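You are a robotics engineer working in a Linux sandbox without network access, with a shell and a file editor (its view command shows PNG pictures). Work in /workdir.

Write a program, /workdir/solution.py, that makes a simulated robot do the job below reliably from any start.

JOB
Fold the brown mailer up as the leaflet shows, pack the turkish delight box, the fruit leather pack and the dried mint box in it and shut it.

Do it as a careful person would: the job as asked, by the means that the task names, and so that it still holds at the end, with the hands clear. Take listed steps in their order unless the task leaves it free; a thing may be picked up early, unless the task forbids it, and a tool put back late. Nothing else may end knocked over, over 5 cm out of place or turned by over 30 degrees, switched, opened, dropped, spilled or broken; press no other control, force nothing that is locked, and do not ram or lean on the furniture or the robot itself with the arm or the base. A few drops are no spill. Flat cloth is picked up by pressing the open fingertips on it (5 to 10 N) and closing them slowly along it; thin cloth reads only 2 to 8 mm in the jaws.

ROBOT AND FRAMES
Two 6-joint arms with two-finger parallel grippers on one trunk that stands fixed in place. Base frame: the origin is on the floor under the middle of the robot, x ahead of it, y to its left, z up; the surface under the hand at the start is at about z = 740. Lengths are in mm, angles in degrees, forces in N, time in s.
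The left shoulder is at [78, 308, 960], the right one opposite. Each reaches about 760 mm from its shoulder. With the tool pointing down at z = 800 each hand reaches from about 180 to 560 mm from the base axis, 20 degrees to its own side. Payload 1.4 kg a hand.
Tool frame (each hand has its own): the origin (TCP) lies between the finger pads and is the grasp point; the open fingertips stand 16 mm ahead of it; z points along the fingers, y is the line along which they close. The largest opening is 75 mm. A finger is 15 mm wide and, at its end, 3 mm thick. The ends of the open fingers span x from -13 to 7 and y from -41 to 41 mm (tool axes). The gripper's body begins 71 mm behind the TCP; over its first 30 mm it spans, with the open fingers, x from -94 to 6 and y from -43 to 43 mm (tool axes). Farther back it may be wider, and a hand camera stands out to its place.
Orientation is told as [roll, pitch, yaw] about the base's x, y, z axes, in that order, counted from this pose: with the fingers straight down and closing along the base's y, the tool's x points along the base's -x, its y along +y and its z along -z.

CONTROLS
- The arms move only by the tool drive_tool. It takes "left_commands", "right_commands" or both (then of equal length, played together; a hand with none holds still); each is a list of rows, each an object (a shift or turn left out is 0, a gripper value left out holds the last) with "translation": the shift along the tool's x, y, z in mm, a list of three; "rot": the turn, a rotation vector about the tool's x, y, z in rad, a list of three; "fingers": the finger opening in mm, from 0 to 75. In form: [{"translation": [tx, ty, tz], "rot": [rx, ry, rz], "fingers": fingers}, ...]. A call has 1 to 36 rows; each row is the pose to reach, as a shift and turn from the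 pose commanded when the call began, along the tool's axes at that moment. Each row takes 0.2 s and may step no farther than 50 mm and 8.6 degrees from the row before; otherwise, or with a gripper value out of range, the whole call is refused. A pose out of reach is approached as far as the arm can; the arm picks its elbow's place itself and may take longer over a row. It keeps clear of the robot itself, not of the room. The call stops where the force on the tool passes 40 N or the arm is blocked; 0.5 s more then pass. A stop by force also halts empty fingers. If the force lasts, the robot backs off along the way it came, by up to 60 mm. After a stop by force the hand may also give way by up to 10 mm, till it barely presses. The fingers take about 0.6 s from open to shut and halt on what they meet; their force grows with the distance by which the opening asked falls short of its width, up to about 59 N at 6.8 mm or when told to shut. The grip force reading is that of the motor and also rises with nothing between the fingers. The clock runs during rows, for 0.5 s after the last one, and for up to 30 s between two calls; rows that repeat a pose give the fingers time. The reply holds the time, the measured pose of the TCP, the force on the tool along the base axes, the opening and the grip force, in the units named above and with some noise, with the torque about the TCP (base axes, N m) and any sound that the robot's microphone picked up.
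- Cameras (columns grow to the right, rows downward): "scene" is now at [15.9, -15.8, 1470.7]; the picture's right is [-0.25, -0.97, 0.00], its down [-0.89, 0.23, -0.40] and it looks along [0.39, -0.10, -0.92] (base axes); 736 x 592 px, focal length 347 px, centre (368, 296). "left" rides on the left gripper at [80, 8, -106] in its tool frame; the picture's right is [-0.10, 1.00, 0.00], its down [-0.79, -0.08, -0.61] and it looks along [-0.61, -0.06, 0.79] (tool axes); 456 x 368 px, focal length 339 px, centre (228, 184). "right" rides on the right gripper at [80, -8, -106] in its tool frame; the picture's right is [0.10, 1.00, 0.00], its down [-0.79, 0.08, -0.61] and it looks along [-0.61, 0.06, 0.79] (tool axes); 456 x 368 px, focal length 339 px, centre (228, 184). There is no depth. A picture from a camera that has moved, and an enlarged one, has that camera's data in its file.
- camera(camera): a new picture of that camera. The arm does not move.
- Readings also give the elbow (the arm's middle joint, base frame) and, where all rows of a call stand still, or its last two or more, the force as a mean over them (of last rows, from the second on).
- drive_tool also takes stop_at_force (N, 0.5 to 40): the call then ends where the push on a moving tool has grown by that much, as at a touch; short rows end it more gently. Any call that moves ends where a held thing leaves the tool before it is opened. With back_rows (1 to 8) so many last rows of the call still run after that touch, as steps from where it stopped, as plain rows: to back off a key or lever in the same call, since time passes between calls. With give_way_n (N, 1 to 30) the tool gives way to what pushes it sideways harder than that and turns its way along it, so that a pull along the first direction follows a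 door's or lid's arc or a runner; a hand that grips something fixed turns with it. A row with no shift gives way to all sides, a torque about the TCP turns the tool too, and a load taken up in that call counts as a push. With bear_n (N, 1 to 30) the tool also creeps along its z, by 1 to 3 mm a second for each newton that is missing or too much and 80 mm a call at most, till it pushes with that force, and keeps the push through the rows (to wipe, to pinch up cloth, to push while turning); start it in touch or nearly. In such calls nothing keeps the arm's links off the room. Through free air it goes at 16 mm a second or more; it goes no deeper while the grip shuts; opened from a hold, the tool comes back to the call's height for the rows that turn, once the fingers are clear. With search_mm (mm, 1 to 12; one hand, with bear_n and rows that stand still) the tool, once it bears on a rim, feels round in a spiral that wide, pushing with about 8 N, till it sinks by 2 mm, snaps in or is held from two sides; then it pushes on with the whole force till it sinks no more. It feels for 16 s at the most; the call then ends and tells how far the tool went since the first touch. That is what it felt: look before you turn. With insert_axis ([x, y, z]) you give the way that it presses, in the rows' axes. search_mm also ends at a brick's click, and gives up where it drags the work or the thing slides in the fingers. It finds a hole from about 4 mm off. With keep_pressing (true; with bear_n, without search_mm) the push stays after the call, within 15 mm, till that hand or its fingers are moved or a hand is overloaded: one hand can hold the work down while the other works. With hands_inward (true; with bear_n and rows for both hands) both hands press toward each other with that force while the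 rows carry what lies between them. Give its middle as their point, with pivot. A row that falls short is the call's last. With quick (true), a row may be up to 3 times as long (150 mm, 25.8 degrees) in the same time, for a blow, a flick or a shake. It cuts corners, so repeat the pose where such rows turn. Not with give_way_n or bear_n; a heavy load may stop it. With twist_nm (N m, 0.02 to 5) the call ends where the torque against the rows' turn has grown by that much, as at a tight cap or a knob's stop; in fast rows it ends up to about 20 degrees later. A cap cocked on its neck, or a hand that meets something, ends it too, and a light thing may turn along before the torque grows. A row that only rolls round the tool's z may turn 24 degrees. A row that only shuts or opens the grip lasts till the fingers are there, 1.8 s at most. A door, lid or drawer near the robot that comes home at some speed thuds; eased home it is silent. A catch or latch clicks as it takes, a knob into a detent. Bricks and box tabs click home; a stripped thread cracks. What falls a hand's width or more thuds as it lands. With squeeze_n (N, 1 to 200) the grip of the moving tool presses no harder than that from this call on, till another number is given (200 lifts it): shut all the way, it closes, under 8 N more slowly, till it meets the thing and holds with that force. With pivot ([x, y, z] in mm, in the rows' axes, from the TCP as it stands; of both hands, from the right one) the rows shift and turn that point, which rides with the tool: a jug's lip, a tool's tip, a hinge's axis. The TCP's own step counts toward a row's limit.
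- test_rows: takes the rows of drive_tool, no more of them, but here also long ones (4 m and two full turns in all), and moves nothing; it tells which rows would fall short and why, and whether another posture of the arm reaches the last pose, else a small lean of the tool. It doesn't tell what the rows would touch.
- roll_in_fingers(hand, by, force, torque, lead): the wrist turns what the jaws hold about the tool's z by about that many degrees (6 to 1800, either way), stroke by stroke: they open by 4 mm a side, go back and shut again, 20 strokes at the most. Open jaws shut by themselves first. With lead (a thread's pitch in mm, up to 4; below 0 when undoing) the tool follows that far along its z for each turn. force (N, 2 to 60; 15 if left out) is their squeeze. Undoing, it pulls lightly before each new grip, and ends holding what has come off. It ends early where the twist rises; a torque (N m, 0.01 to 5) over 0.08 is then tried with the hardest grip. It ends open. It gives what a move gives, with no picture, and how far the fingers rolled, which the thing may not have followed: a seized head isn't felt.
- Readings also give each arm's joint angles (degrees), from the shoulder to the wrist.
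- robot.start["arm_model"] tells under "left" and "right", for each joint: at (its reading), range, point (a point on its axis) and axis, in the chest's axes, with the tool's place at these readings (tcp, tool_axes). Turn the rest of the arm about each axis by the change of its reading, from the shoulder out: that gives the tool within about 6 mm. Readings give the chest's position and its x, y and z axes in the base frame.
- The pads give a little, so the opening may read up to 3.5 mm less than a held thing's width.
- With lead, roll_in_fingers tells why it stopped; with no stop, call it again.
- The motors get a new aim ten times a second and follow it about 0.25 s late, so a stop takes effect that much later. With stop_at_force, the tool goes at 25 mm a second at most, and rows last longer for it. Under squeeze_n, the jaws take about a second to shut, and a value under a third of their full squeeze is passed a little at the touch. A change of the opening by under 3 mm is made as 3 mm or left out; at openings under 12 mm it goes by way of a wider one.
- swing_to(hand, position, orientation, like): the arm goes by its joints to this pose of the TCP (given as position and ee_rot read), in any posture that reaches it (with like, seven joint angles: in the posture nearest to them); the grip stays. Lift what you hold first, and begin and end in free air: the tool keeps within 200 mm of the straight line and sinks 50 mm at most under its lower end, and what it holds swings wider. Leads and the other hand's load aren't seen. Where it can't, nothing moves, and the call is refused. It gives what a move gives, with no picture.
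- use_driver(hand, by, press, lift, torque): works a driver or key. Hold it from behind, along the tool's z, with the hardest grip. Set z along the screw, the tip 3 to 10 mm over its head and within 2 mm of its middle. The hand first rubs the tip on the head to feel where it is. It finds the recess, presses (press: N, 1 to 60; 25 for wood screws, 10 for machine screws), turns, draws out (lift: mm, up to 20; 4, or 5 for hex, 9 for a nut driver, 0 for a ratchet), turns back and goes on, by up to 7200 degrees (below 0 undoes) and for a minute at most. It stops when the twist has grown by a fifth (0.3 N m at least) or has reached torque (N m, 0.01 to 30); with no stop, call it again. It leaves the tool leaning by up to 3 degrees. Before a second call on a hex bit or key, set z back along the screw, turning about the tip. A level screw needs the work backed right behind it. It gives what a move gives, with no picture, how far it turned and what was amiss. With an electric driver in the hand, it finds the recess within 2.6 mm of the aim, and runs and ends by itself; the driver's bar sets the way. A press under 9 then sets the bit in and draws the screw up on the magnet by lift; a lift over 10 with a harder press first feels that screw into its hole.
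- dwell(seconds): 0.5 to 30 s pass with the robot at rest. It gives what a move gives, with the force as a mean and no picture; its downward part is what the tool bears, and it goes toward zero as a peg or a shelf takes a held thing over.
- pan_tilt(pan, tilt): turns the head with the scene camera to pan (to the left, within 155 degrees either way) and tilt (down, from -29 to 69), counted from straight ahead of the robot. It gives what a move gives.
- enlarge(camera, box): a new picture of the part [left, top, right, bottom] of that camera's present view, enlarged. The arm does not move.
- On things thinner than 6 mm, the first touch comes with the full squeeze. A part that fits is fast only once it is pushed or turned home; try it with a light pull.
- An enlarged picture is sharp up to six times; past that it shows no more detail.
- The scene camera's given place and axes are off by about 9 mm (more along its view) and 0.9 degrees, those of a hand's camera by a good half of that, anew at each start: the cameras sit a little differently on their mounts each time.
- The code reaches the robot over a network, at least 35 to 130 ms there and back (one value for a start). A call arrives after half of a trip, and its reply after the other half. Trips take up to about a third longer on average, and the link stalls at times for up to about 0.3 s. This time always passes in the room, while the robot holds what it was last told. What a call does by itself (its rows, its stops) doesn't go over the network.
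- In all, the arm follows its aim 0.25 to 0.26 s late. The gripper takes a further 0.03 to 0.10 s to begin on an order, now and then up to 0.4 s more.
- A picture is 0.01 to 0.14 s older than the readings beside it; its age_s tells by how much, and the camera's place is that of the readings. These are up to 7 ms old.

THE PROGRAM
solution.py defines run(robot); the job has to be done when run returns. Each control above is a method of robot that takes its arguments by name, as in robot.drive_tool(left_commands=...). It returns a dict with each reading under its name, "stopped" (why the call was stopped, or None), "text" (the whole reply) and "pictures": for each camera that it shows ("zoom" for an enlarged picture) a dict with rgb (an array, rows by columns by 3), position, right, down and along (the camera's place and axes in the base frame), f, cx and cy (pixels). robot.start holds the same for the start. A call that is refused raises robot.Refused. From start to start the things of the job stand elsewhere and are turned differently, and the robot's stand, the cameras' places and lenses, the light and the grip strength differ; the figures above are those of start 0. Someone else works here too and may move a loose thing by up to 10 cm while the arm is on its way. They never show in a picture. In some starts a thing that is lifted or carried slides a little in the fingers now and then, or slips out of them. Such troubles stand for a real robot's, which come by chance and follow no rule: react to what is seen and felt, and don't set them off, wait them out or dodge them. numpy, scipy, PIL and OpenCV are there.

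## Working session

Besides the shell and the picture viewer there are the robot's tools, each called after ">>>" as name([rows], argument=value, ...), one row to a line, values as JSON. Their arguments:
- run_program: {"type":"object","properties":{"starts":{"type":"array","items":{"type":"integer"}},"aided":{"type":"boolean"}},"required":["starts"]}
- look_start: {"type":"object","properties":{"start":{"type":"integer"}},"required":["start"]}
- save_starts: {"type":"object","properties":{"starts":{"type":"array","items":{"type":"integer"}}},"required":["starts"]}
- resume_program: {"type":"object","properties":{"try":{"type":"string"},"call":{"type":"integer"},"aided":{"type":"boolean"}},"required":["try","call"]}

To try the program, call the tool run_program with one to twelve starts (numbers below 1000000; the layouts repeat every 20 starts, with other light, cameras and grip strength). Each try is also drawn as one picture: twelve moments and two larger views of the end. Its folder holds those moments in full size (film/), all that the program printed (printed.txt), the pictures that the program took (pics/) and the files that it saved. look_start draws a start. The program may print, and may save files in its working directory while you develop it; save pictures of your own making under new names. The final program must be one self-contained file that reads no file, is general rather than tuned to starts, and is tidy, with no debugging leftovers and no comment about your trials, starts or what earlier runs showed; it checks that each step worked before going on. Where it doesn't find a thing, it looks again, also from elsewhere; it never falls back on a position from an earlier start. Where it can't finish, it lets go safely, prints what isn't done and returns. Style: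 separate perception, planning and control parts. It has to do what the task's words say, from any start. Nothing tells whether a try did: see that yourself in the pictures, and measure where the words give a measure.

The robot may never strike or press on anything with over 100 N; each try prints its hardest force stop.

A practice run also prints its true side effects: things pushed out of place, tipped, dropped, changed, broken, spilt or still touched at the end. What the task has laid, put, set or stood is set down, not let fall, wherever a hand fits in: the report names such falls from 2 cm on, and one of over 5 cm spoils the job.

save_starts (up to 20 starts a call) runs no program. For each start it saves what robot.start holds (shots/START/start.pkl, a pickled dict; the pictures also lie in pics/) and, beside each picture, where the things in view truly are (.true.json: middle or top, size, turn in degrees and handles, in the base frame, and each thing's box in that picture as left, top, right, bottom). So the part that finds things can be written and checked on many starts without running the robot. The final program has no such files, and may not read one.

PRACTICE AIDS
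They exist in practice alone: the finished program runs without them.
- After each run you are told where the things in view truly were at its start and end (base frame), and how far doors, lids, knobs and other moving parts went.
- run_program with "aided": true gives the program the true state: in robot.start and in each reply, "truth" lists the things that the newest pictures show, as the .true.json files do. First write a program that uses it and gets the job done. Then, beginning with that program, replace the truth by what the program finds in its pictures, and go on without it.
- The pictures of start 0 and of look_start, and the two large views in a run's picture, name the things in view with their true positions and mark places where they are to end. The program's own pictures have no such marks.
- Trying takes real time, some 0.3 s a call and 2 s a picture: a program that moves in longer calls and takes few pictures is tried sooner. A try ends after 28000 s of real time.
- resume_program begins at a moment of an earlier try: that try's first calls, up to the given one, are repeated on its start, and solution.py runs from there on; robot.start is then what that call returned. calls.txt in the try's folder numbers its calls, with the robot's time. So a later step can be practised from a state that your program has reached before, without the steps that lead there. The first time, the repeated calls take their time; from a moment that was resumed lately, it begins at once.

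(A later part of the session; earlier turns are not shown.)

```bash
cd /workdir; cat src/f_job.py
```

```text
# =================================================================== the job

Step = namedtuple('Step', 'name action arguments panels', defaults=((), ()))


class Job:
    """The steps of the job. Each can start from whatever a failed try of it has left."""

    def __init__(self, robot):
        self.arms = Arms(robot)
        self.eyes = Eyes(robot, self.arms)
        self.box = self.table = self.places = self.anchor = None
        self.items, self.packed = {}, []

    def steps(self):
        return [Step('find the things', self.survey),
                Step('put the things aside', self.clear_table),
                Step('slide the blank within reach', self.slide_blank),
                Step('match the hands to the camera', self.calibrate),
                Step('fold the front wall', self.fold_front_wall, (), ['front wall']),
                *[Step('fold the %s %s' % (hand, ear), fold, [hand], ['front wall', hand + ' ' + ear])
                  for hand in HANDS for ear, fold in (('front ear', self.fold_front_ear), ('back ear', self.fold_back_ear))],
                *[Step('%s the %s side' % (verb, hand), fold, [hand], [hand + ' outer wall', hand + ' inner wall', *more])
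                  for hand, wall in (('right', ['back wall']), ('left', []))
                  for verb, fold, more in (('crease', self.crease_side, []), ('lock', self.lock_side, wall))],
                *[Step('pack the ' + item.name, self.pack, [item]) for item in ITEMS],
                *[Step('fold the %s wing' % hand, self.fold_wing, [hand], ['lid', hand + ' lid wing']) for hand in HANDS],
                Step('fold the tuck flap', self.fold_flap, ['right'], ['lid', 'tuck flap']),
                Step('shut the lid', self.shut_lid, ['right'], ['lid', 'tuck flap'])]

    def attempt(self, step):
        """Try a step up to four times, after a failure from how its panels are then seen to stand. Tell whether it got done."""
        for again in range(4):
            try:
                if again and step.panels:
                    self.look(*step.panels, span=120)
                step.action(*step.arguments)
                return True
            except Failure as failure:
                print('Could not %s: %s.' % (step.name, failure))
                self.clear_hands()
        return False

    # ------------------------------------------------------------ basic moves

    def look(self, *panels, span=24, otherwise=()):
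        """See where the mailer is, and how the named panels and a standing lid and its flap are bent."""
        spans = {'lid': 9, 'tuck flap': 12} if self.box.angle('back wall') > 70 else {}
        self.box = self.eyes.mailer(self.box, {**spans, **dict.fromkeys(panels, span)}, otherwise, loose=not self.anchor)
        return self.box

    def expect(self, name, low, high=180):
        if not low <= self.box.angle(name) <= high:
            raise Failure('the %s stands at %.0f degrees' % (name, self.box.angle(name)))

    def travel(self, hand, *ways, **options):
        """Through free air."""
        self.arms.move({hand: self.arms.swing(hand, *ways)}, rest=1, **options)
        self.arms.settle(hand)

    def approach(self, hand, ways):
        """Go through ways(mailer) to just short of the mailer, and follow it if it has been moved meanwhile."""
        for _ in range(3):
            before = self.box
            self.travel(hand, *ways(before), squeeze_n=200)
            if self.anchor or self.look().distance(before) < 8:
                return
            self.withdraw(hand)
        raise Failure('the mailer does not keep its place')

    def withdraw(self, *hands):
        """Up and out to the side of the mailer, in front of its lid."""
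        paths = {}
        for hand in hands:
            goal = self.arms.goal[hand]
            u, v, z = self.box.local(goal.tip)
            above = self.box.way((u, v, max(z, 125)), goal.rot)
            aside = self.box.way((SIDE[hand] * max(SIDE[hand] * u, 150), min(v, -20), max(z, 135)), goal.rot)
            paths[hand] = [above, aside] + self.arms.swing(hand, stand_by(self.box, hand), start=aside)
        self.arms.move(paths)

    def park(self, *hands):
        self.arms.move({hand: self.arms.swing(hand, parked(self.arms.linkage[hand])) for hand in hands})

    def release(self, hand, gap=26, off=None):
        tip, rot = self.arms.pose(hand)
        away = tip + (-55 * rot[:, 2] if off is None else off)
        self.arms.move({hand: [Way(tip, rot, 0), Way(tip, rot, gap), Way(tip, rot, gap), Way(away, rot, gap)]}, step=15, squeeze_n=200)

    def let_go(self, hand):
        """Open the hand where it is, and take it up and out of the mailer."""
        tip, rot = self.arms.pose(hand)
        gap, back = min(75, self.arms.width(hand) + 22), tip - 30 * rot[:, 2] + 30 * UP
        if tip[2] < TABLE + 260:
            self.arms.move({hand: [Way(tip, rot, gap)]}, rest=2, squeeze_n=200)
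            self.arms.move({hand: [Way(back, rot, gap), Way(vec(*back[:2], max(back[2], TABLE + 125)), rot, gap)]}, step=15)
            if self.box and self.box.angle('back wall') > 22 and abs(self.box.local(back)[0]) < 200:
                self.withdraw(hand)

    def clear_hands(self):
        """Take both hands away, the one that holds the mailer last."""
        hands, self.anchor = sorted(HANDS, key=lambda hand: hand == self.anchor), None
        for hand in hands:
            for _ in range(3):
                try:
                    self.let_go(hand)
                    self.park(hand)
                    break
                except Failure as failure:
                    print('The %s hand is held up: %s.' % (hand, failure))

    def pinches(self, hand):
        return .8 < self.arms.width(hand) < 5

    def check_pinch(self, hand):
        if not self.pinches(hand):
            raise Failure('the %s hand has missed the card' % hand)

    def pinch(self, grasp, bend=None, down=3, gap=34, from_edge=False):
        """Take a standing panel between the fingers, along the tool or square to the panel's edge."""
        hand = grasp.hand

        def astride(box, distance):
            way = grasp.way(box.bent(bend or {}), gap)
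            return way._replace(tip=grasp.way(box).tip + distance * (grasp.outward(box) if from_edge else -way.rot[:, 2]))
        for _ in range(2):
            self.approach(hand, lambda box: [astride(box, 75), astride(box, 45)])
            held = self.box.bent(bend or {})
            self.arms.move({hand: [astride(self.box, 0), grasp.way(held), grasp.way(held, down=down)]}, step=15, rest=1)
            if self.pinches(hand):
                self.box = held
                return
            self.release(hand, gap, astride(self.box, 60).tip - astride(self.box, 0).tip)
            self.withdraw(hand)
            self.look(PANELS[grasp.panel].parent, grasp.panel, span=60)
        raise Failure('the %s hand has missed the %s' % (hand, grasp.panel))

    def carry(self, grasp, bend, down, count=6, place=None):
        """Bend a held panel about its crease, pressing that on the table. The mailer may be slid to a place meanwhile."""
        goal = self.box.bent(bend).put((place or self.box).pose)
        self.arms.move({grasp.hand: [grasp.way(state, down=down) for state in self.box.towards(goal, count)]}, step=20)
        self.box = goal

    def steady(self, down=8, against=np.zeros(3)):
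        """The way of the hand that holds the mailer, while it bears a push."""
        return self.arms.goal[self.anchor]._replace(force=-down * UP - against)

    def hold(self, hand, place):
        """Hold the mailer down by its front wall, at about this place."""
        grasp = grasp_for(hand, 'anchor')
        if self.anchor != hand:
            self.unhold()
            self.pinch(grasp, down=8, from_edge=True)
            self.anchor = hand
            self.look()
        for _ in range(3):
            if self.box.distance(place) > 20:
                self.drag(grasp, place)
                self.look()

    def drag(self, grasp, place):
        """Bring the mailer to a place by its front wall, which is raised a little meanwhile."""
        route = drag_route(self.table, self.box, self.box.put(place.pose))
        self.arms.move({grasp.hand: [grasp.way(state.put(state.pose, 8), down=-1) for state in route]
                        + [grasp.way(route[-1], down=8)]}, step=15, rest=1)
        self.check_pinch(grasp.hand)
        self.box = route[-1]

    def unhold(self):
        hand, self.anchor = self.anchor, None
        if hand:
            self.release(hand, off=60 * UP)
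            self.withdraw(hand)
            self.look('front wall', span=9)

    def pin(self, hand, place, lean, down):
        """Hold the mailer down with the shut fingers on its base."""
        self.approach(hand, lambda box: [pin_way(box, hand, place, lean, height) for height in (130, 20)])
        self.arms.move({hand: [pin_way(self.box, hand, place, lean, 0, force) for force in (0, down)]}, step=10)
        self.anchor = hand

    def unpin(self):
        hand, self.anchor = self.anchor, None
        way = self.arms.goal[hand]._replace(force=0 * UP)
        self.arms.move({hand: [way, way._replace(tip=way.tip - 130 * way.rot[:, 2])]}, step=25)
        self.withdraw(hand)

    def scoop_in_air(self, grasp, bend, height):
        """With the mailer lifted by its front wall, pinch a panel that lay flat; then set the mailer down again."""
        hand, rest, lifted = grasp.hand, self.steady(), self.box.put(self.box.pose, height)
        near, enter, close, grasp = scoop_ways(grasp, lifted, lifted.bent(bend), 22, 64, 14)
        self.arms.move({self.anchor: [rest._replace(tip=rest.tip + 58 * UP, force=UP)]}, step=20)
        try:
            self.travel(hand, *near, squeeze_n=200)
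            self.arms.move({hand: enter}, step=7)
            self.arms.move({hand: close}, step=8, rest=2)
            self.check_pinch(hand)
            self.box = self.box.bent(bend)
            self.arms.move({self.anchor: [rest], hand: [grasp.way(self.box, down=3)]}, step=20)
        except Failure:
            self.release(hand)
            self.arms.move({self.anchor: [rest]}, step=15)
            raise
        return grasp

    # ------------------------------------------------------------ the things

    def others(self, item):
        return [block(other, self.items[other.name]) for other in ITEMS if other.name in self.items and other is not item]

    def take(self, item):
        """Grip an item that lies on the table. Gives the hand, the item's pose and the tool's lean."""
        for again in range(6):
            if again:
                self.park(*HANDS)
                self.items[item.name] = self.eyes.item(item)
            hand = 'left' if self.items[item.name][1] > -100 else 'right'
            for _ in range(4):
                plan = item_grasp(self.arms.linkage[hand], self.table, self.items[item.name])
                if plan is None:
                    self.pull_nearer(hand, item)
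                    break
                pose, lean = plan
                self.travel(hand, item_way(pose, lean, 60))
                seen = find_item(self.eyes.from_hand(hand), item)
                if seen is None:
                    break
                seen[2] = pose[2] + wrapped(seen[2] - pose[2], 180)
                self.items[item.name] = seen
                if np.abs(seen - pose).max() < 12:
                    if self.grip(hand, item, seen, lean):
                        return hand, seen, lean
                    break
        raise Failure('the %s cannot be taken' % item.name)

    def grip(self, hand, item, pose, lean):
        width = item.size[1]
        gap = np.clip(width + 2 * (finger_room(item, pose, self.others(item)) - 9), width + 12, 75)
        self.arms.move({hand: [item_way(pose, lean, 40, gap), item_way(pose, lean, 1, gap), item_way(pose, lean, 1, gap, 4)]}, step=12, rest=1)
        height = self.arms.pose(hand)[0][2] - TABLE + 4
        self.arms.move({hand: [item_way(pose, lean, height, gap), item_way(pose, lean, height, 0)]}, rest=5, squeeze_n=12)
        if -6 < self.arms.width(hand) - width < 4:
            return True
        self.arms.move({hand: [item_way(pose, lean, height, 75), item_way(pose, lean, 80, 75)]}, step=20)
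        return False

    def pull_nearer(self, hand, item):
        """Draw an item that is out of the jaws' reach toward the shoulder, with a fingertip on it."""
        linkage, top = self.arms.linkage[hand], vec(*self.items[item.name][:2], TABLE + item.size[2])
        pull = unit((vec(380, -150 * SIDE[hand], 0) - top) * (1, 1, 0))
        self.travel(hand, pressing(linkage, top + 50 * UP))
        self.arms.move({hand: [pressing(linkage, top), pressing(linkage, top, 4)]}, step=10, rest=1)
        self.arms.move({hand: [pressing(linkage, top + d * pull, 4, 1.5 * pull) for d in (40, 80, 120)]
                        + [pressing(linkage, top + 120 * pull + 70 * UP)]}, step=15)

    def check_held(self, hand, item):
        if self.arms.width(hand) < item.size[1] - 10:
            raise Failure('the %s has slipped out of the fingers' % item.name)

    def set_down(self, hand, item, way):
        """Lower a held item until it bears on what is below it, and let go."""
        self.arms.move({hand: [way._replace(tip=way.tip + 15 * UP)]}, step=15)
        self.check_held(hand, item)
        self.arms.move({hand: [way, way._replace(force=-3 * UP)]}, step=6, rest=1)
        gap = self.arms.width(hand) + 9
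        way = way._replace(tip=vec(*way.tip[:2], self.arms.pose(hand)[0][2]), grip=gap)
        self.arms.move({hand: [way]}, rest=2)
        self.arms.move({hand: [way._replace(tip=way.tip - 40 * way.rot[:, 2])]}, step=15)

    @contextmanager
    def holding(self, item):
        """Lift an item. If what follows fails while it is still in the fingers, put it back."""
        hand, pose, lean = self.take(item)
        try:
            self.arms.move({hand: [item_way(pose, lean, 55, 0)]}, step=20)
            yield hand, lean
        except Failure:
            if self.arms.goal[hand].grip == 0 and self.arms.width(hand) > item.size[1] - 10:
                tip, rot = self.arms.pose(hand)
                self.travel(hand, Way(vec(*tip[:2], TABLE + 100), rot, 0), item_way(pose, lean, 100, 0))
                self.set_down(hand, item, item_way(pose, lean, 4, 0))
            raise

    def survey(self):
        self.park(*HANDS)
        self.box = self.eyes.level_head(self.eyes.blank())
        self.items = {item.name: self.eyes.item(item) for item in ITEMS}
        view = self.eyes.head
        self.table = Table(view, footprint(self.box) + [view.at_height(view.project(corners), TABLE) for corners in self.others(None)])
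        self.places = work_places(self.table)

    def clear_table(self):
        """Move the items that lie where the blank will be folded."""
        busy, moved = busy_area(self.table, self.box, self.places), []
        for _ in range(2 * len(ITEMS) + 1):
< truncated lines 298-402 >
...((0, 24), (30, 24), (70, 0))]}, step=20, squeeze_n=200)
        self.box = box.bent({'front wall': .635 * box.angle('front wall') + 9})
        return held

    def lift_front_wall(self, grasp):
        """Raise the front wall with a finger behind its edge, and pinch it. The other hand pins the base."""
        hand = grasp.hand

        def pinned(ways, **options):
            self.arms.move({hand: ways, self.anchor: [self.steady(21, way.force * (1, 1, 0)) for way in ways]}, **options)
        self.pin(OTHER[hand], (20, -15), (25, 0), 21)
        near, (low, _), _ = lift_ways(grasp, self.look())
        self.travel(hand, *near)
        self.arms.move({hand: [low, low._replace(force=-3 * UP)]}, step=6, rest=1)
        _, enter, rise = lift_ways(grasp, self.box.put(self.box.pose, np.clip(self.arms.pose(hand)[0][2] - low.tip[2] + 2.5, 0, 6)))
        self.arms.move({hand: enter}, step=6, rest=1)
        pinned(rise, step=8)
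        self.box = self.box.bent({'front wall': 80})
        shut = grasp.way(self.box)._replace(force=rise[-1].force)
        pinned([shut] * 3 + [shut._replace(grip=13)] * 4 + [shut, grasp.way(self.box, down=5)], step=8, rest=2)
        self.check_pinch(hand)
        self.unpin()

    def overfold(self, grasp):
        """Bend the upright front wall on to about 147 degrees. For the last of that it pivots in a light grip."""
        hand = grasp.hand

        def height():
            return self.arms.pose(hand)[0][2] - TABLE - CARD / 2
        radius = height()
        self.carry(grasp, {'front wall': 128}, 10)
        way = self.arms.goal[hand]
        self.arms.move({hand: [way]}, rest=3, squeeze_n=12)
        for angle, down in zip(np.linspace(131, 176, 16), np.linspace(10, 25, 16)):
            self.arms.move({hand: [grasp.way(self.box.bent({'front wall': angle}), down=down)._replace(rot=way.rot)]}, step=8)
            if height() < radius * sin(147):
                break
        self.arms.wait(6)
        self.arms.move({hand: [way]}, step=8)
        self.carry(grasp, {'front wall': 92}, 2, count=4)

    def fold_front_wall(self):
        """Stand the front wall up, and fold it far enough past square that it springs back to upright."""
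        hand = 'right' if self.places.front.origin[1] < 0 else 'left'
        grasp = grasp_for(hand, 'front wall')
        if self.box.angle('front wall') < 13:
            self.slide_blank(30)
            self.lever_front_wall(hand)
            if not any(self.lever_front_wall(hand) for _ in range(3)):
                raise Failure('the front wall slips off the finger')
            self.withdraw(hand)
        if self.box.angle('front wall') < 50:
            self.lift_front_wall(grasp)
        else:
            self.pinch(grasp, from_edge=True)
        self.carry(grasp, {'front wall': 90}, 6, count=1)
        self.drag(grasp, self.places.ears.put(self.places.ears.pose - (10, 0, 0)))
        self.overfold(grasp)
        self.release(hand, 30)
        self.withdraw(hand)
        self.box = self.box.bent({'front wall': 86, 'left front ear': -10, 'right front ear': -10})
        self.look('front wall', 'left front ear', 'right front ear')
        self.expect('front wall', 78, 100)

    def fold_front_ear(self, hand):
        grasp = grasp_for(hand, 'front ear')
        self.hold(OTHER[hand], self.places.ears)
        self.pinch(grasp, {grasp.panel: max(24, self.box.angle(grasp.panel))}, gap=54)
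        self.carry(grasp, {grasp.panel: 139}, 1, count=10)
        self.arms.wait(6)
        self.carry(grasp, {grasp.panel: 85}, 1, count=4)
        self.release(hand)
        self.withdraw(hand)
        self.look(grasp.panel)
        self.expect(grasp.panel, 68, 102)

    def fold_back_ear(self, hand):
        grasp = grasp_for(hand, 'back ear')
        self.hold(OTHER[hand], self.places.ears)
        grasp = self.scoop_in_air(grasp, {grasp.panel: max(55, self.box.angle(grasp.panel))}, 34)
        self.carry(grasp, {grasp.panel: 122}, 4)
        self.arms.wait(6)
        self.carry(grasp, {grasp.panel: 72}, 2, count=4)
        self.release(hand)
        self.withdraw(hand)
        self.look(grasp.panel)
        self.expect(grasp.panel, 58, 102)

    def crease_side(self, hand):
        """Bend the outer and the inner wall so that they stay half up."""
        grasp, outer, inner = grasp_for(hand, 'side'), hand + ' outer wall', hand + ' inner wall'
        self.hold(OTHER[hand], self.places.sides if self.box.angle('back wall') > 70 else self.places.ears)
        if self.box.angle(outer) < 22:
            self.box = side_bent(self.box, hand, 0, np.clip(self.box.angle(inner) / 2, 0, 15))
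            grasp = self.scoop_in_air(grasp, side_bent(self.box, hand, 5, 44).angles, 50)
        else:
            self.pinch(grasp, down=0, from_edge=True)

        def lead(*stages):
            stages = np.concatenate([np.linspace(a, b, 7)[1:] for a, b in zip(stages, stages[1:])])
            self.arms.move({hand: [grasp.way(side_bent(self.box, hand, a, b))._replace(force=push * inward(self.box, hand, a)) for a, b, push in stages],
                            self.anchor: [self.steady(8, push * inward(self.box, hand, a)) for a, _, push in stages]}, step=20)
        lead((self.box.angle(outer), self.box.angle(inner), .8), (90, 8, 2.4))
        self.arms.wait(5)
        lead((90, 8, 2.4), (45, 72, 0))
        self.arms.wait(3)
        lead((45, 72, 0), (48, 42, 0))
        self.release(hand)
        self.withdraw(hand)
        self.box = side_bent(self.box, hand, 49, 34)
        self.look(outer, inner, span=30)
        self.expect(outer, 28)
        self.expect(inner, 18)

    def raise_back_wall(self, hand):
        """Stand the back wall up by its ear, and keep hold of that. The other hand pins the base meanwhile."""
        other, ear = OTHER[hand], hand + ' back ear'
        self.unhold()
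        self.pin(other, (25, 0), (12, 12), 6)
        if self.box.angle('back wall') < 22:
            grasp, rest = grasp_for(hand, 'low back wall'), self.box.angle(ear)
            grasp = grasp._replace(slant=grasp.slant + SIDE[hand] * max(0, 340 - self.box.origin[0]) / 3.5)
            self.pinch(grasp)
            self.carry(grasp, {ear: 90}, 3, count=1)
            self.carry(grasp, {'back wall': 68}, 4)
            self.arms.wait(5)
            self.carry(grasp, {'back wall': 35, ear: rest}, 2, count=4)
            self.release(hand, 30)
        grasp = grasp_for(hand, 'high back wall')
        self.pinch(grasp, {ear: max(80, self.box.angle(ear))})
        self.unpin()
        self.anchor = hand
        self.carry(grasp, {ear: 90}, 3, count=1)
        if self.box.distance(self.places.sides) > 20:
            self.carry(grasp, {'back wall': 66}, 3, count=3)
            self.carry(grasp, {'back wall': 76}, 1, place=self.places.sides)
            self.arms.catch_up(hand)
            self.look()
        self.carry(grasp, {'back wall': 86}, 6)
        self.look()

    def roll_side(self, hand):
        """Roll a creased side over the ears and press it down. Gives the number of tabs that were heard to click home."""
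        near, rise, squeeze = roll_ways(self.box, hand)
        self.travel(hand, *near, squeeze_n=200)
        self.arms.move({hand: rise}, step=12)
        self.arms.move({hand: squeeze}, step=8, rest=8)
        clicks = self.arms.sounds.count('click')
        if 6 < self.arms.width(hand) < 13:
            tip, rot = self.arms.pose(hand)
            self.arms.move({hand: [Way(tip, rot, 13), Way(tip - 7 * UP, rot, 13, -8 * UP, PALM)]}, step=5, rest=2)
            clicks += self.arms.sounds.count('click')
            for press, grip in ((14, 13), (14, 0), (23, 0), (28, 0), (32, 0)):
                self.arms.move({hand: [Way(self.arms.pose(hand)[0], rot, grip, -press * UP, PALM)]}, step=10, rest=5, may_stop=True, squeeze_n=3)
                clicks += self.arms.sounds.count('click')
                if clicks >= 2 and press > 14:
                    break
            self.arms.move({hand: [Way(*self.arms.pose(hand), 0, 0 * UP, PALM)]}, step=30, may_stop=True)
        self.release(hand, max(24, self.arms.width(hand) + 14), 55 * UP)
        self.arms.move({hand: [self.box.way((SIDE[hand] * 100, 0, 115), upright(self.box, hand, 15, 25))]})
        self.withdraw(hand)
        return clicks

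    def lock_side(self, hand):
        """Roll a side until both its tabs are home. The other hand holds the back wall up, or else the mailer down."""
        other, outer, clicks = OTHER[hand], hand + ' outer wall', 0
        first = self.box.angle(other + ' wall top') < 70
        locked = {**side_angles(hand, 90, 90, 90), hand + ' front ear': 90, hand + ' back ear': 90}
        sprung = {**side_angles(hand, 52, 35, 65), **{hand + ear: self.box.angle(hand + ear) for ear in (' front ear', ' back ear')}}
        if first:
            self.raise_back_wall(other)
        else:
            self.hold(other, self.places.sides)
        for _ in range(5):
            try:
                clicks += self.roll_side(hand)
            except Failure as failure:
                print('Could not roll the %s side: %s.' % (hand, failure))
                self.let_go(hand)
            if clicks >= 2:
                break
            self.box = self.box.bent(sprung)
            self.look(outer, span=14, otherwise=[locked] * clicks)
        else:
            raise Failure('the tabs of the %s side have not clicked home' % hand)
        if first:
            self.anchor = None
            self.release(other, 24, 70 * UP)
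            self.withdraw(other)
        self.box = self.box.bent({**locked, 'front wall': 89, 'back wall': 88 if first else 90, other + ' back ear': 75 if first else 90})
        self.look(outer, span=14, otherwise=[sprung])
        self.expect(outer, 78)
        self.box = self.box.bent({outer: 90})

    # ------------------------------------------------------------ the lid

    def fold_wing(self, hand):
        """Bend a wing by its tip, then squeeze it flat on the lid, so that it stays a little past square."""
        grasp = grasp_for(hand, 'wing')
        wing = grasp.panel
        self.hold(OTHER[hand], self.places.lid)
        self.arms.move({self.anchor: [self.steady(12)]})
        self.look(wing, span=12)
        if self.box.angle(wing) < 55:
            self.pinch(grasp, down=0, gap=50)
            self.carry(grasp, {wing: 15, 'lid': 4}, 2, count=1)
            self.carry(grasp, {wing: 120}, 2, count=7)
            self.arms.wait(4)
            self.carry(grasp, {wing: 70, 'lid': 3}, 0, count=2)
            self.release(hand, 30)
            box = self.look(wing, span=12)
            self.arms.move({hand: [grasp.way(box.bent({wing: 35}), 40, back=65)]})
        box = self.box
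        self.travel(hand, wing_way(box, hand, 75, 42, 14, 200), wing_way(box, hand, 40, 42, 14), squeeze_n=200)
        sweep = [wing_way(box, hand, out, front, rear, push=push) for out, front, rear, push in ((12, 40, 8, 0), (-10, 38, 4, 2.5), (-28, 28, 2, 3))]
        for way in sweep:
            self.arms.move({hand: [way], self.anchor: [self.steady(12, way.force)]}, step=12)
        self.arms.move({hand: [wing_way(box, hand, -28, 3, -3)], self.anchor: [self.steady(12)]}, step=8, rest=3)
        self.arms.wait(3)
        self.arms.move({hand: [wing_way(box, hand, *place) for place in ((-26, 20, 4), (-10, 40, 10), (30, 40, 20), (80, 40, 20, 200))]}, step=15)
        self.withdraw(hand)
        self.box = box.bent({wing: 100})
        self.look(wing)
        self.expect(wing, 88)

    def fold_flap(self, hand):
        grasp = grasp_for(hand, 'flap')
        self.hold(OTHER[hand], self.places.lid)
        self.arms.move({self.anchor: [self.steady(12)]})
        box = self.look()
        way = grasp.way(box, 50)
        self.travel(hand, way._replace(tip=way.tip + 55 * grasp.outward(box) - 20 * way.rot[:, 2]), squeeze_n=200)
        self.arms.move({hand: [way, grasp.way(box)]}, step=15, rest=2)
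        self.check_pinch(hand)
        self.carry(grasp, {'tuck flap': 60, 'lid': -16}, 2, count=4)
        self.carry(grasp, {'tuck flap': 118, 'lid': -30}, 4, count=4)
        self.arms.wait(5)
        self.carry(grasp, {'tuck flap': 70, 'lid': -5}, 2, count=5)
        self.carry(grasp, {'tuck flap': 64, 'lid': 14}, 2, count=2)
        self.arms.wait(3)
        self.carry(grasp, {'lid': 2}, 1, count=1)
        self.release(hand, 30)
        self.withdraw(hand)
        self.look('tuck flap')
        self.expect('tuck flap', 45)

    def tuck_flap(self, hand):
        """Bend the flap under between the fingers, and lead it down behind the front wall."""
        lid, flap = self.box.angle('lid'), self.box.angle('tuck flap')
        self.approach(hand, lambda box: [corner_way(box, hand, lid, flap, 16, lift)._replace(force=0 * UP) for lift in (70, 35)])
        box, lids = self.box, lid + max(0, 22 - lid) * vec(.15, .3, .5, 1)
        self.arms.move({hand: [corner_way(box, hand, lid, flap, 16)]}, step=12)
        self.arms.move({hand: [corner_way(box, hand, *stage) for stage in ((lids[0], min(flap + 17, 92), 14), (lids[1], 92, 12), (lids[1], 92, 2))]}, step=8)
        self.arms.move({hand: [corner_way(box, hand, *stage, squeezed=True) for stage in ((lids[2], 104), (lids[3], 116))]}, step=8)
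        if self.arms.width(hand) > self.arms.goal[hand].grip + 6:
            raise Failure('the tuck flap has not bent under')
        for angle in (34, 46, 54, 60, 66):
            if angle > lid:
                self.arms.move({hand: [corner_way(box, hand, angle, 116, squeezed=True)]}, step=8)
        self.arms.move({hand: [lid_way(box, hand, 67, 26, 56, 4), lid_way(box, hand, 70, 5, 66, 4)]}, step=8)

    def shut_lid(self, hand):
        """Tuck the flap in and press the lid home."""
        self.unhold()
        if self.look().distance(self.places.lid) > 30 and self.box.angle('lid') < 30:
            self.hold(OTHER[hand], self.places.lid)
            self.unhold()
        if self.box.angle('lid') < 64:
            self.tuck_flap(hand)
        else:
            self.approach(hand, lambda box: [lid_way(box, hand, box.angle('lid'), 0, 66, lift=lift) for lift in (70, 25)])
        box = self.box
        self.arms.move({hand: [lid_way(box, hand, angle, 0, 66, press) for angle, press in ((80, 6), (90, 8), (90, 14))]}, step=6, rest=2)
        self.arms.wait(4)
        self.arms.move({hand: [lid_way(box, hand, 90, 0, 66, press, lift) for press, lift in ((3, 0), (0, 10), (0, 25), (0, 80))]}, step=6)
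        self.box = box.bent({'lid': 90, 'tuck flap': 90})
        self.withdraw(hand)
        self.arms.wait(5)
        self.look(otherwise=[{'lid': angle, 'tuck flap': 62} for angle in (12, 28, 44, 60, 72)])
        self.expect('lid', 81)


def run(robot):
    job = Job(robot)
    steps = job.steps()
    for number, step in enumerate(steps):
        if not job.attempt(step):
            print('Not done: %s.' % '; '.join(step.name for step in steps[number:]))
            return
    job.park(*HANDS)
    print('The mailer is folded, packed and shut.')
```

```bash
cd /workdir; sed -n 295,405p src/f_job.py
```

```text
        """Move the items that lie where the blank will be folded."""
        busy, moved = busy_area(self.table, self.box, self.places), []
        for _ in range(2 * len(ITEMS) + 1):
            self.items = {item.name: self.eyes.item(item) for item in ITEMS}
            in_the_way = [item for item in ITEMS if sample(busy, cells(block(item, self.items[item.name]))).min() < (0 if item.name in moved else 15) + 1]
            if not in_the_way:
                return
            item = min(in_the_way, key=lambda i: self.items[i.name][0] - 10 * min(25, finger_room(i, self.items[i.name], self.others(i))))
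            with self.holding(item) as (hand, lean):
                place = resting_place(self.arms.linkage[hand], self.table, busy, self.others(item), item, lean)
                self.travel(hand, item_way(place, lean, 55, 0))
                self.set_down(hand, item, item_way(place, lean, 4, 0))
            self.arms.move({hand: [item_way(place, lean, 90, None)]})
            self.park(hand)
            moved.append(item.name)
        raise Failure('some things are still in the way')

    def pack(self, item):
        """Lay an item into the box, on top of those before it."""
        floor = CARD + sum(other.size[2] for other in self.packed)

        def is_inside():
            pose = find_item(self.eyes.close_up(self.box.at(0, 10, 90), 250), item, TABLE + floor)
            return pose is not None and (np.abs(self.box.local((*pose[:2], TABLE))[:2]) < (75, 50)).all()

        def way(u, v, z, grip=0):
            rot = item_way((0, 0, self.box.yaw + 90 - 90 * SIDE[hand]), lean).rot
            return self.box.way((u * SIDE[hand], v, z), turn(self.box.axes[:, 0], 12) @ rot, grip)
        self.unhold()
        if self.look().distance(self.places.lid) > 45:
            self.hold('right', self.places.lid)
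            self.unhold()
        if not is_inside():
            with self.holding(item) as (hand, lean):
                self.travel(hand, way(240, -20, 100))
                self.look()
                self.check_held(hand, item)
                self.travel(hand, way(130, -20, 100), way(0, -12, 100))
                self.set_down(hand, item, way(0, 6, floor + 9))
            self.arms.move({hand: [way(0, -15, 115, None), way(240, -20, 120, 75)]}, step=25)
            if not is_inside():
                raise Failure('the %s is not seen in the box' % item.name)
        self.packed.append(item)
        del self.items[item.name]

    # ------------------------------------------------------------ the blank

    def slide_blank(self, tolerance=22):
        goal, linkage = self.places.front, self.arms.linkage
        for _ in range(6):
            self.box = self.box.put(self.eyes.blank().pose)
            if self.box.distance(goal) < tolerance:
                return
            route = drag_route(self.table, self.box, goal)
            spots = drag_points(linkage, self.table, [self.box] + route)
            if len(spots) == 1:
                route = [self.box.put((*state.pose[:2], self.box.yaw)) for state in route[:len(route) // 2 + 1]]

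            def ways(box, height, down=0.):
                return {hand: pressing(linkage[hand], box.at(*spot) + height * UP, down) for hand, spot in spots.items()}
            self.arms.move({hand: self.arms.swing(hand, way) for hand, way in ways(self.box, 50).items()})
            if self.box.distance(self.look()) < 20:
                self.arms.move({hand: [way, way._replace(force=-8 * UP)] for hand, way in ways(self.box, 0).items()}, step=12, rest=1)
                self.arms.move({hand: [pressing(linkage[hand], b.at(*spot), 8, 3 * unit(b.at(*spot) - a.at(*spot)))
                                       for a, b in zip([self.box] + route, route)] for hand, spot in spots.items()}, step=12, rest=2)
                self.arms.catch_up(*spots)
                self.arms.move({hand: [pressing(linkage[hand], self.arms.pose(hand)[0] + height * UP) for height in (0, 70)] for hand in spots}, step=15)
            self.park(*spots)
        raise Failure('the blank does not follow the fingers')

    def calibrate(self):
        """Learn the arms' errors from how their cameras see the flat blank."""
        self.slide_blank(40)
        self.box = self.eyes.level_head(self.box)
        for hand in HANDS:
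            self.eyes.sightings[hand].clear()
            for way in sighting_ways(self.arms.linkage[hand], self.table, self.box):
                self.travel(hand, way)
                self.arms.recalibrate(hand, self.eyes.sight_blank(hand, self.box))
            self.park(hand)
            if len(self.eyes.sightings[hand]) < 5:
                raise Failure('the %s camera does not see the blank well' % hand)
        if self.box.distance(self.look()) > 3:
            raise Failure('the blank was moved meanwhile')

    def lever_front_wall(self, hand):
        """Bend the front wall's edge off the table: one finger pins the base, the other presses on the edge, and the hand rocks.

        Tells whether the edge stayed on the finger to the end."""
        u, away = SIDE[hand] * 25, vec(0, 1, 0)
        self.approach(hand, lambda box: [lever_way(box, hand, (u, -128, z), 1, rock, 75) for z, rock in ((70, 0), (30, -6))])
        box = self.box

        def outer_finger():
            tip, rot = self.arms.pose(hand)
            return min((box.local(tip + d * self.arms.width(hand) / 2 * rot[:, 1]) for d in (-1, 1)), key=lambda p: p[1])

        def pressed(rock, grip, both=False):
            return lever_way(box, hand, pivot, -1, rock, grip, 2.5 * away - 21 * UP, both)
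        self.arms.move({hand: [lever_way(box, hand, (u, -128, 2), 1, -6, 75, force) for force in (0 * UP, -2 * UP)]}, step=6)
        self.arms.move({hand: [lever_way(box, hand, (u, -119, outer_finger()[2]), 1, -6, 75, 1.5 * away - 2 * UP)]}, step=6)
        edge = outer_finger()
        pivot = edge + 75 * away + CARD * UP
        self.arms.move({hand: [lever_way(box, hand, edge, 1, -2, 75, -4 * UP), pressed(-2, 75, True)]}, step=12)
        self.arms.move({hand: [pressed(-2, 50, True)]}, rest=1, squeeze_n=7)
        self.arms.move({hand: [pressed(0, 50), pressed(24, 50)]}, step=15, rest=4, may_stop=True)
        held = self.arms.width(hand) > 56
        self.arms.move({hand: [lever_way(box, hand, pivot + z * UP, -1, rock, 75) for z, rock in ((0, 24), (30, 24), (70, 0))]}, step=20, squeeze_n=200)
        self.box = box.bent({'front wall': .635 * box.angle('front wall') + 9})
        return held
```

```bash
cd /workdir; cat src/e_planning.py
```

```text
# ================================================================== planning

TRUNK = 150.                                            # the robot's own front
PARKED = vec(-15, -20, 95, 70, 90, 0)                   # joint angles that leave the head camera a free view
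# Places of the mailer (x, y, yaw) that the arms can serve, the handiest first:
FRONT_POSES = (362, -80, -90), (362, 80, -90), (390, -100, -90), (425, -120, -90), (362, 150, -90)
SIDE_POSES = (350, 0, -90), (372, 0, -90), (335, 0, -90), (340, 90, -90), (320, -40, -92)
LID_POSE = 385, 0, -90
Places = namedtuple('Places', 'front ears sides lid')


class Grasp(namedtuple('Grasp', 'hand panel point slant flip')):
    """A pinch on a panel: the point, the slant from square to the crease, and the side that the hand's camera is on."""

    def way(self, box, grip=0, down=0., back=0.):
        along = turn(UP, self.slant) @ -PANELS[self.panel].out
        rot = box.place(self.panel)[0] @ tool_axes(along, self.flip * cross(UP, along))
        return Way(box.on(self.panel, (*self.point, 0)) - back * rot[:, 2], rot, grip, -down * UP)

    def outward(self, box):
        return box.place(self.panel)[0] @ PANELS[self.panel].out


def grasp_for(hand, purpose):
    panel, (u, v), slant, flip = {
        'front wall': ('front wall', (30, -107), 25, -1),
        'anchor': ('front wall', (46, -101), 47, -1),
        'front ear': (hand + ' front ear', (122, -97), -84, 1),
        'back ear': (hand + ' back ear', (120, 85), -17, 1),
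        'low back wall': (hand + ' back ear', (122, 92), 9, 1),
        'high back wall': (hand + ' back ear', (122, 92), 45, 1),
        'side': (hand + ' inner wall', (205, 0), -15, 1),
        'wing': (hand + ' lid wing', (118, 188), 45, 1),
        'flap': ('tuck flap', (30, 270), -38, 1)}[purpose]
    s = SIDE[hand]
    return Grasp(hand, panel, (s * u, v), s * slant, s * flip)


def parked(linkage):
    return Way(*linkage.forward(PARKED)[:2], 75)


def upright(box, hand, out=0., back=0.):
    """The tool closing along u, leaned toward its own side and toward the robot."""
    return box.tool(cos(back) * vec(-SIDE[hand] * sin(out), 0, -cos(out)) + vec(0, sin(back), 0), (0, -1, 0))


def stand_by(box, hand):
    return box.way((SIDE[hand] * 235, -20, 170), upright(box, hand, 35))


def hull(way):
    return way.tip + HULL @ way.rot.T


def lever_way(box, hand, place, finger, rock, grip, force=(0, 0, 0), both=False):
    """The open hand astride the front wall, rocked toward the lid, with its outer (1) or inner (-1) finger at a place."""
    rot = box.axes @ turn((-1, 0, 0), rock) @ tool_axes(-UP, (SIDE[hand], 0, 0))
    point = vec(0, 37 * finger * np.sign(-rot[:, 1] @ box.axes[:, 1]), 0)
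    return Way(box.at(*place) - rot @ point, rot, grip, box.axes @ vec(*force), point * (not both))


def pin_way(box, hand, place, lean, height=0., down=0.):
    """The shut fingers on the base."""
    rot = upright(box, hand, *lean)
    return Way(box.at(SIDE[hand] * place[0], place[1], CARD) - height * rot[:, 2], rot, 0, -down * UP)


def lift_ways(grasp, box):
    """To raise the front wall from a little off the table to 80 degrees with the outer finger: ways to come near, enter and rise.

    At first the finger pushes toward the crease, so that the edge does not slip on it."""
    rest, end = box.angle(grasp.panel), box.bent({grasp.panel: 80})
    normal, first = end.place(grasp.panel)[0][:, 2], min(14, 65 * sin(rest) - 4)

    def way(angle, depth, gap, off=0., radial=0., square=0.):
        bent = box.bent({grasp.panel: angle})
        finger = bent.on(grasp.panel, (grasp.point[0], -121.5, -CARD / 2)) - depth * grasp.outward(end) - off * normal
        return Way(finger + gap / 2 * normal, grasp.way(end).rot, gap, square * bent.place(grasp.panel)[0][:, 2] - radial * grasp.outward(bent))
    return ([way(rest, first - 70, 52), way(rest, first - 25, 52, 9)], [way(rest, first, 52, 9), way(rest, first, 52)],
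            [way(a, np.interp(a, (20, 60), (first, 14.5)), np.interp(a, (30, 70), (52, 20)), 0, np.interp(a, (40, 75), (4, 1)), min(3.7, (a - rest) / 4))
             for a in np.linspace(rest, 80, 13)])


def scoop_ways(grasp, box, bent, depth, gap, clear):
    """To get one finger under an edge that stands off the table, and close on the panel while bending it up.

    Gives the ways to come near, to enter and to close, and the grasp that results."""
    end, out = grasp.way(bent, down=4), grasp.outward(bent)
    normal, along = bent.place(grasp.panel)[0][:, 2], end.rot[:, 2]
    under = box.on(grasp.panel, vec(*grasp.point, 0) + depth * PANELS[grasp.panel].out) - depth * out - (CARD / 2 + clear) * normal
    short = max(0, (TABLE + 3 - under[2]) / out[2])
    under, end = under + short * out, end._replace(tip=end.tip + short * out)
    touch = under + (clear + 4) * normal

    def way(finger, grip, force=(0, 0, 0)):
        return Way(finger + normal * grip / 2, end.rot, grip, force)
    return ([way(under - 45 * along + 25 * UP, gap), way(under - 28 * along, gap)],
            [way(under - 14 * along, gap), way(under, gap, 2 * along * (short > 0))],
            [way(touch, gap - 2 * clear - 8), way(touch + .1 * (end.tip - touch), 10), way(touch + .3 * (end.tip - touch), 0), end],
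            grasp._replace(point=tuple(vec(*grasp.point) + short * PANELS[grasp.panel].out[:2])))


def side_bent(box, hand, outer, inner):
    """The side when it is led by its inner wall: the middle one of its three creases gives little."""
    return box.bent(side_angles(hand, outer, 2 + .1 * inner, inner))


def inward(box, hand, angle):
    """The direction in which an outer wall rises at this angle."""
    return box.axes @ vec(-SIDE[hand] * sin(angle), 0, cos(angle))


def roll_ways(box, hand):
    """To stand a creased side up between the fingers and roll its inner wall down: ways to come near, raise, and squeeze."""
    s, rest = SIDE[hand], box.angle(hand + ' outer wall')

    def way(finger, lean, back, grip, push=(0, 0, 0)):
        rot = box.tool(-cos(back) * vec(s * cos(lean), 0, sin(lean)) + vec(0, sin(back), 0), (0, -1, 0))
        return Way(finger + grip / 2 * inward(box, hand, lean), rot, grip, push)

    def outer_finger(angle, height, lean, back, grip, push=0., off=0.):
        finger = box.at(s * (93.4 + height * cos(angle)), 32, CARD / 2 + height * sin(angle)) - (CARD / 2 + off) * inward(box, hand, angle)
        return way(finger, lean, back, grip, push * inward(box, hand, angle))

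    def inner_finger(out, up, lean):
        finger = box.at(s * (93.4 + 72 * cos(rest) + out), 32, CARD / 2 + 72 * sin(rest) + up)
        return way(finger - 66 * inward(box, hand, lean), lean, 34, 66)
    raised = [outer_finger(a, 50, max(30, a - 25), 30 + 10 * (a - rest) / (90 - rest), 50, 1.5 * (a - rest) / 40)
              for a in np.linspace(rest + 12, 90, 6)]
    return ([inner_finger(30, 100, 50), inner_finger(25, 48, 50)],
            [inner_finger(-10, 42, 38), outer_finger(rest + 8, 50, 30, 30, 54, off=3), *raised],
            [outer_finger(90, 42, 78, 44, 45, 1), outer_finger(90, 32, 88, 50, 38, 1),
             outer_finger(90, 32, 90, 50, 10), outer_finger(90, 32, 90, 50, 10)._replace(grip=0)])


def wing_way(box, hand, out, front, rear, along=178, push=0.):
    """The fingers so far outside a wing's crease, and so far before and behind the lid."""
    s, rot = SIDE[hand], box.place('lid')[0]
    return Way(box.on('lid', (s * (81.7 + out), along, (front - rear) / 2)), rot @ tool_axes((-s * cos(35), -sin(35), 0), (0, 1, 0)),
               front + rear, -s * push * rot[:, 0])


def corner_way(box, hand, lid, flap, wider=0., lift=0., squeezed=False):
    """The hand astride the corner of lid and flap, with the force that holds them at these angles. The rear finger may stand off."""
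    s, reach, bent = SIDE[hand], 42, box.bent({'lid': lid, 'tuck flap': flap})
    lid_axes, flap_axes = bent.place('lid')[0], bent.place('tuck flap')[0]
    rear, front = bent.on('lid', (s * 5, 231.8 - reach, -CARD / 2)), bent.on('tuck flap', (s * 5, 231.8 + reach, -CARD / 2))
    across = unit(rear - front)
    if across[2] < -sin(10):
        across = cos(10) * box.axes[:, 1] - sin(10) * UP
    width = (rear - front) @ lid_axes[:, 2] / (across @ lid_axes[:, 2])
    down, out = cross(across, box.axes[:, 0]), s * box.axes[:, 0]
    lid_torque = 6 * (lid - max(box.angle('lid'), sprung_back(lid)))
    if squeezed:
        force = lid_torque / 110 * lid_axes[:, 2] - 4.5 * lid_axes[:, 1]
    else:
        press = 5 * (flap - max(box.angle('tuck flap'), sprung_back(flap))) / reach
        force = press * flap_axes[:, 2] - (press * (reach + 110 * cos(flap)) - lid_torque) / (110 * sin(flap)) * flap_axes[:, 1]
    return Way(front + (width + wider) / 2 * across - lift * down, tool_axes(cos(25) * down - sin(25) * out, out), width + wider, force)


def lid_way(box, hand, lid, back, grip, press=0., lift=0.):
    """The rear finger on the lid, with the tool leaned toward the robot."""
    s, bent = SIDE[hand], box.bent({'lid': lid})
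    rot = turn(box.axes[:, 0], back) @ box.tool((-s * sin(25), 0, -cos(25)), (s, 0, 0))
    across = rot[:, 1] * np.sign(rot[:, 1] @ box.axes[:, 1])
    return Way(bent.on('lid', (s * 5, 190, -CARD / 2)) - grip / 2 * across + lift * UP, rot, grip, press * bent.place('lid')[0][:, 2])


def footprint(box):
    return [box.on(name, panel.outline) for name, panel in PANELS.items()]


def room_for(table, box):
    """How far the flat blank stays from what stands on the table."""
    return table.free(box.at(0, 0, 0) + RIM_POINT @ box.axes.T)


def work_places(table):
    """Where the mailer is to lie while its front wall, its ears, its sides and its lid are folded. It is flat for the first two."""
    def best(poses, front, flat):
        def merit(box):
            support = table.inside([box.at(u, front, 0) for u in (-70, 70)])
            return min(0, support - 15) + flat * min(0, room_for(table, box) - 12)
        return max((Mailer(*pose) for pose in poses), key=merit)
    return Places(best(FRONT_POSES, -130, True), best(SIDE_POSES, -57, True), best(SIDE_POSES, -57, False), Mailer(*LID_POSE))


def busy_area(table, blank, places):
    """For each cell of the table, how far it lies from where the blank and the hands that fold it will be."""
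    swept = drag_route(table, blank, places.front) + drag_route(table, places.front, places.ears)
    beside = [[box.at(u, v, 0) for u in (-270, 270) for v in (-150, 120)] for box in places[1:]]
    return distance_to(covered([outline for box in swept for outline in footprint(box)] + beside))


def reachable(linkage, table, way, margin=6):
    points = hull(way)
    return linkage.margin(way.tip, way.rot) > margin and points[:, 0].min() > TRUNK + 25 and table.free(points) > 5


def item_way(pose, lean, height=0., grip=75, down=0.):
    """The hand across an item, with its camera toward the item's yaw."""
    along = vec(cos(pose[2]), sin(pose[2]), 0)
    return Way(vec(*pose[:2], TABLE + height), tool_axes(sin(lean) * along - cos(lean) * UP, along), grip, -down * UP)


def item_grasp(linkage, table, pose):
    """The pose and the least lean with which an item can be taken, or None."""
    options = [(vec(*pose[:2], pose[2] + flip), lean) for flip in (0, 180) for lean in range(-28, 9, 4)]
    options = [(abs(lean) - .2 * min(30, linkage.margin(*item_way(turned, lean)[:2])), turned, lean) for turned, lean in options
               if all(reachable(linkage, table, item_way(turned, lean, height)) for height in (0, 70))]
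    return min(options, key=lambda option: option[0])[1:] if options else None


def finger_room(item, pose, others):
    """The free gap beside an item where the fingers come down."""
    side = vec(-sin(pose[2]), cos(pose[2]), 0)
    spots = vec(*pose[:2], 0) + np.array([d * side + a * cross(side, UP) for d in (-item.size[1] / 2, item.size[1] / 2) for a in (-22, 0, 22)])
    return min([100.] + [-inside(other[:4], spots).max() for other in others])


def resting_place(linkage, table, busy, others, item, lean):
    """A free place for an item out of the way of the folding, from which it is easy to take again."""
    s, options = SIDE[linkage.hand], []
    for x, y, yaw in itertools.product(range(240, 640, 20), range(200, 540, 20), (-60, -30, 0, 30, 90, 150, 180)):
        pose = vec(x, -s * y, -s * yaw)
        corners = block(item._replace(size=item.size + (20, 50, 0)), pose)
        room = min([table.inside(corners), table.free(corners) - 20] + [-inside(other[:4], np.vstack([corners, corners.mean(0)])).max() for other in others]
                   + [-inside(corners[:4], other).max() for other in others])
        if room > 10:
            clear = sample(busy, cells(corners)).min()
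            options.append((min(clear, 35) - .03 * np.hypot(x - 400, y - 380) - .02 * abs(yaw - 90), pose))
    for _, pose in sorted(options, key=lambda option: -option[0]):
        if all(reachable(linkage, table, item_way(pose, lean, height), 10) for height in (0, 70)):
            return pose
    raise Failure('there is no room to put the %s aside' % item.name)


def pressing(linkage, place, down=0., drag=np.zeros(3)):
    """The shut fingers on a place, leaned a little toward their own shoulder, with the camera out to the side."""
    out = unit((place - linkage.shoulder) * (1, 1, 0))
    return Way(place, tool_axes(.15 * out - UP, 2 * SIDE[linkage.hand] * cross(out, UP) - out), 0, drag - down * UP)


def drag_route(table, box, goal):
    """The states through which the blank slides to its goal, straight or round a corner, keeping off what stands there."""
    routes = [box.towards(goal, 8)] + [box.towards(via, 6) + via.towards(goal, 4) for via in (
        goal.put((x, *goal.pose[1:])) for x in (min(box.pose[0], goal.pose[0]), goal.pose[0] - 50))]
    return max(routes, key=lambda route: min(25, *[room_for(table, state) for state in route[1:]]))


def drag_points(linkages, table, route):
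    """Where the hands press on the blank to slide it along a route: both if they can, else the nearer one alone."""
    def awkwardness(hand, place):
        way = pressing(linkages[hand], place)
        try:
            rot = linkages[hand].forward(linkages[hand].solve(way))[1]
        except Failure:
            return np.inf
        return np.linalg.norm(spin_of(rot.T @ way.rot)) + 1000 * (table.inside(place) < 25) + max(0, TRUNK + 70 - hull(way)[:, 0].min())
    spots = [(u, 0, CARD) for u in (-190, -125, -50, 50, 125, 190)] + [(u, v, CARD) for u in (-60, 60) for v in (90, 180)]
    cost = {(hand, spot): max(awkwardness(hand, state.at(*spot)) for state in route[::2]) for hand in HANDS for spot in spots}
    pairs = [(cost['left', a] + cost['right', b] + .05 * np.linalg.norm(vec(*a) + b - (0, 100, 0)), {'left': a, 'right': b})
             for a in spots for b in spots if min((state.at(*a) - state.at(*b))[1] for state in route) > 225]
    if pairs and min(pair[0] for pair in pairs) < 60:
        return min(pairs, key=lambda pair: pair[0])[1]
    hand = 'right' if route[0].origin[1] < 0 else 'left'
    return {hand: min(spots, key=lambda spot: cost[hand, spot] + .1 * np.hypot(spot[0], spot[1] - 60))}


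def sighting_ways(linkage, table, box, count=9):
    """Poses from which a hand's camera sees the flat blank, as unlike in their joint angles as can be."""
    s, options = SIDE[linkage.hand], []
    for tilt, heading, roll in itertools.product((5, 25, 45, 62), range(0, 360, 30), range(0, 360, 30)):
        rot = tool_axes((sin(tilt) * cos(heading), sin(tilt) * sin(heading), -cos(tilt)), (cos(roll), sin(roll), 0))
        sight = rot @ vec(-.61, .06 * s, .79)
        for distance in (270, 330, 390) if sight[2] < -.7 else ():
            way = Way(box.at(s * 20, 40, 0) - distance * sight - rot @ vec(80, -8 * s, -122), rot, 75)
            points = hull(way)
            if points[:, 2].min() > TABLE + 60 and points[:, 0].min() > TRUNK + 45 and table.free(points) > 40 and reachable(linkage, table, way, 10):
                options.append((linkage.inverse(way.tip, rot) * (2, 2, 1.5, 1, 1, .5), way))
                break
    if not options:
        raise Failure('the %s hand finds no place to look at the mailer from' % linkage.hand)
    chosen = [min(options, key=lambda option: np.linalg.norm(option[0] - np.mean([o[0] for o in options], 0)))]
    while len(chosen) < count:
        chosen.append(max(options, key=lambda option: min(np.linalg.norm(option[0] - c[0]) for c in chosen)))
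    tour = [chosen.pop(0)]
    while chosen:
        tour.append(chosen.pop(int(np.argmin([np.linalg.norm(c[0] - tour[-1][0]) for c in chosen]))))
    return [way for _, way in tour]
```

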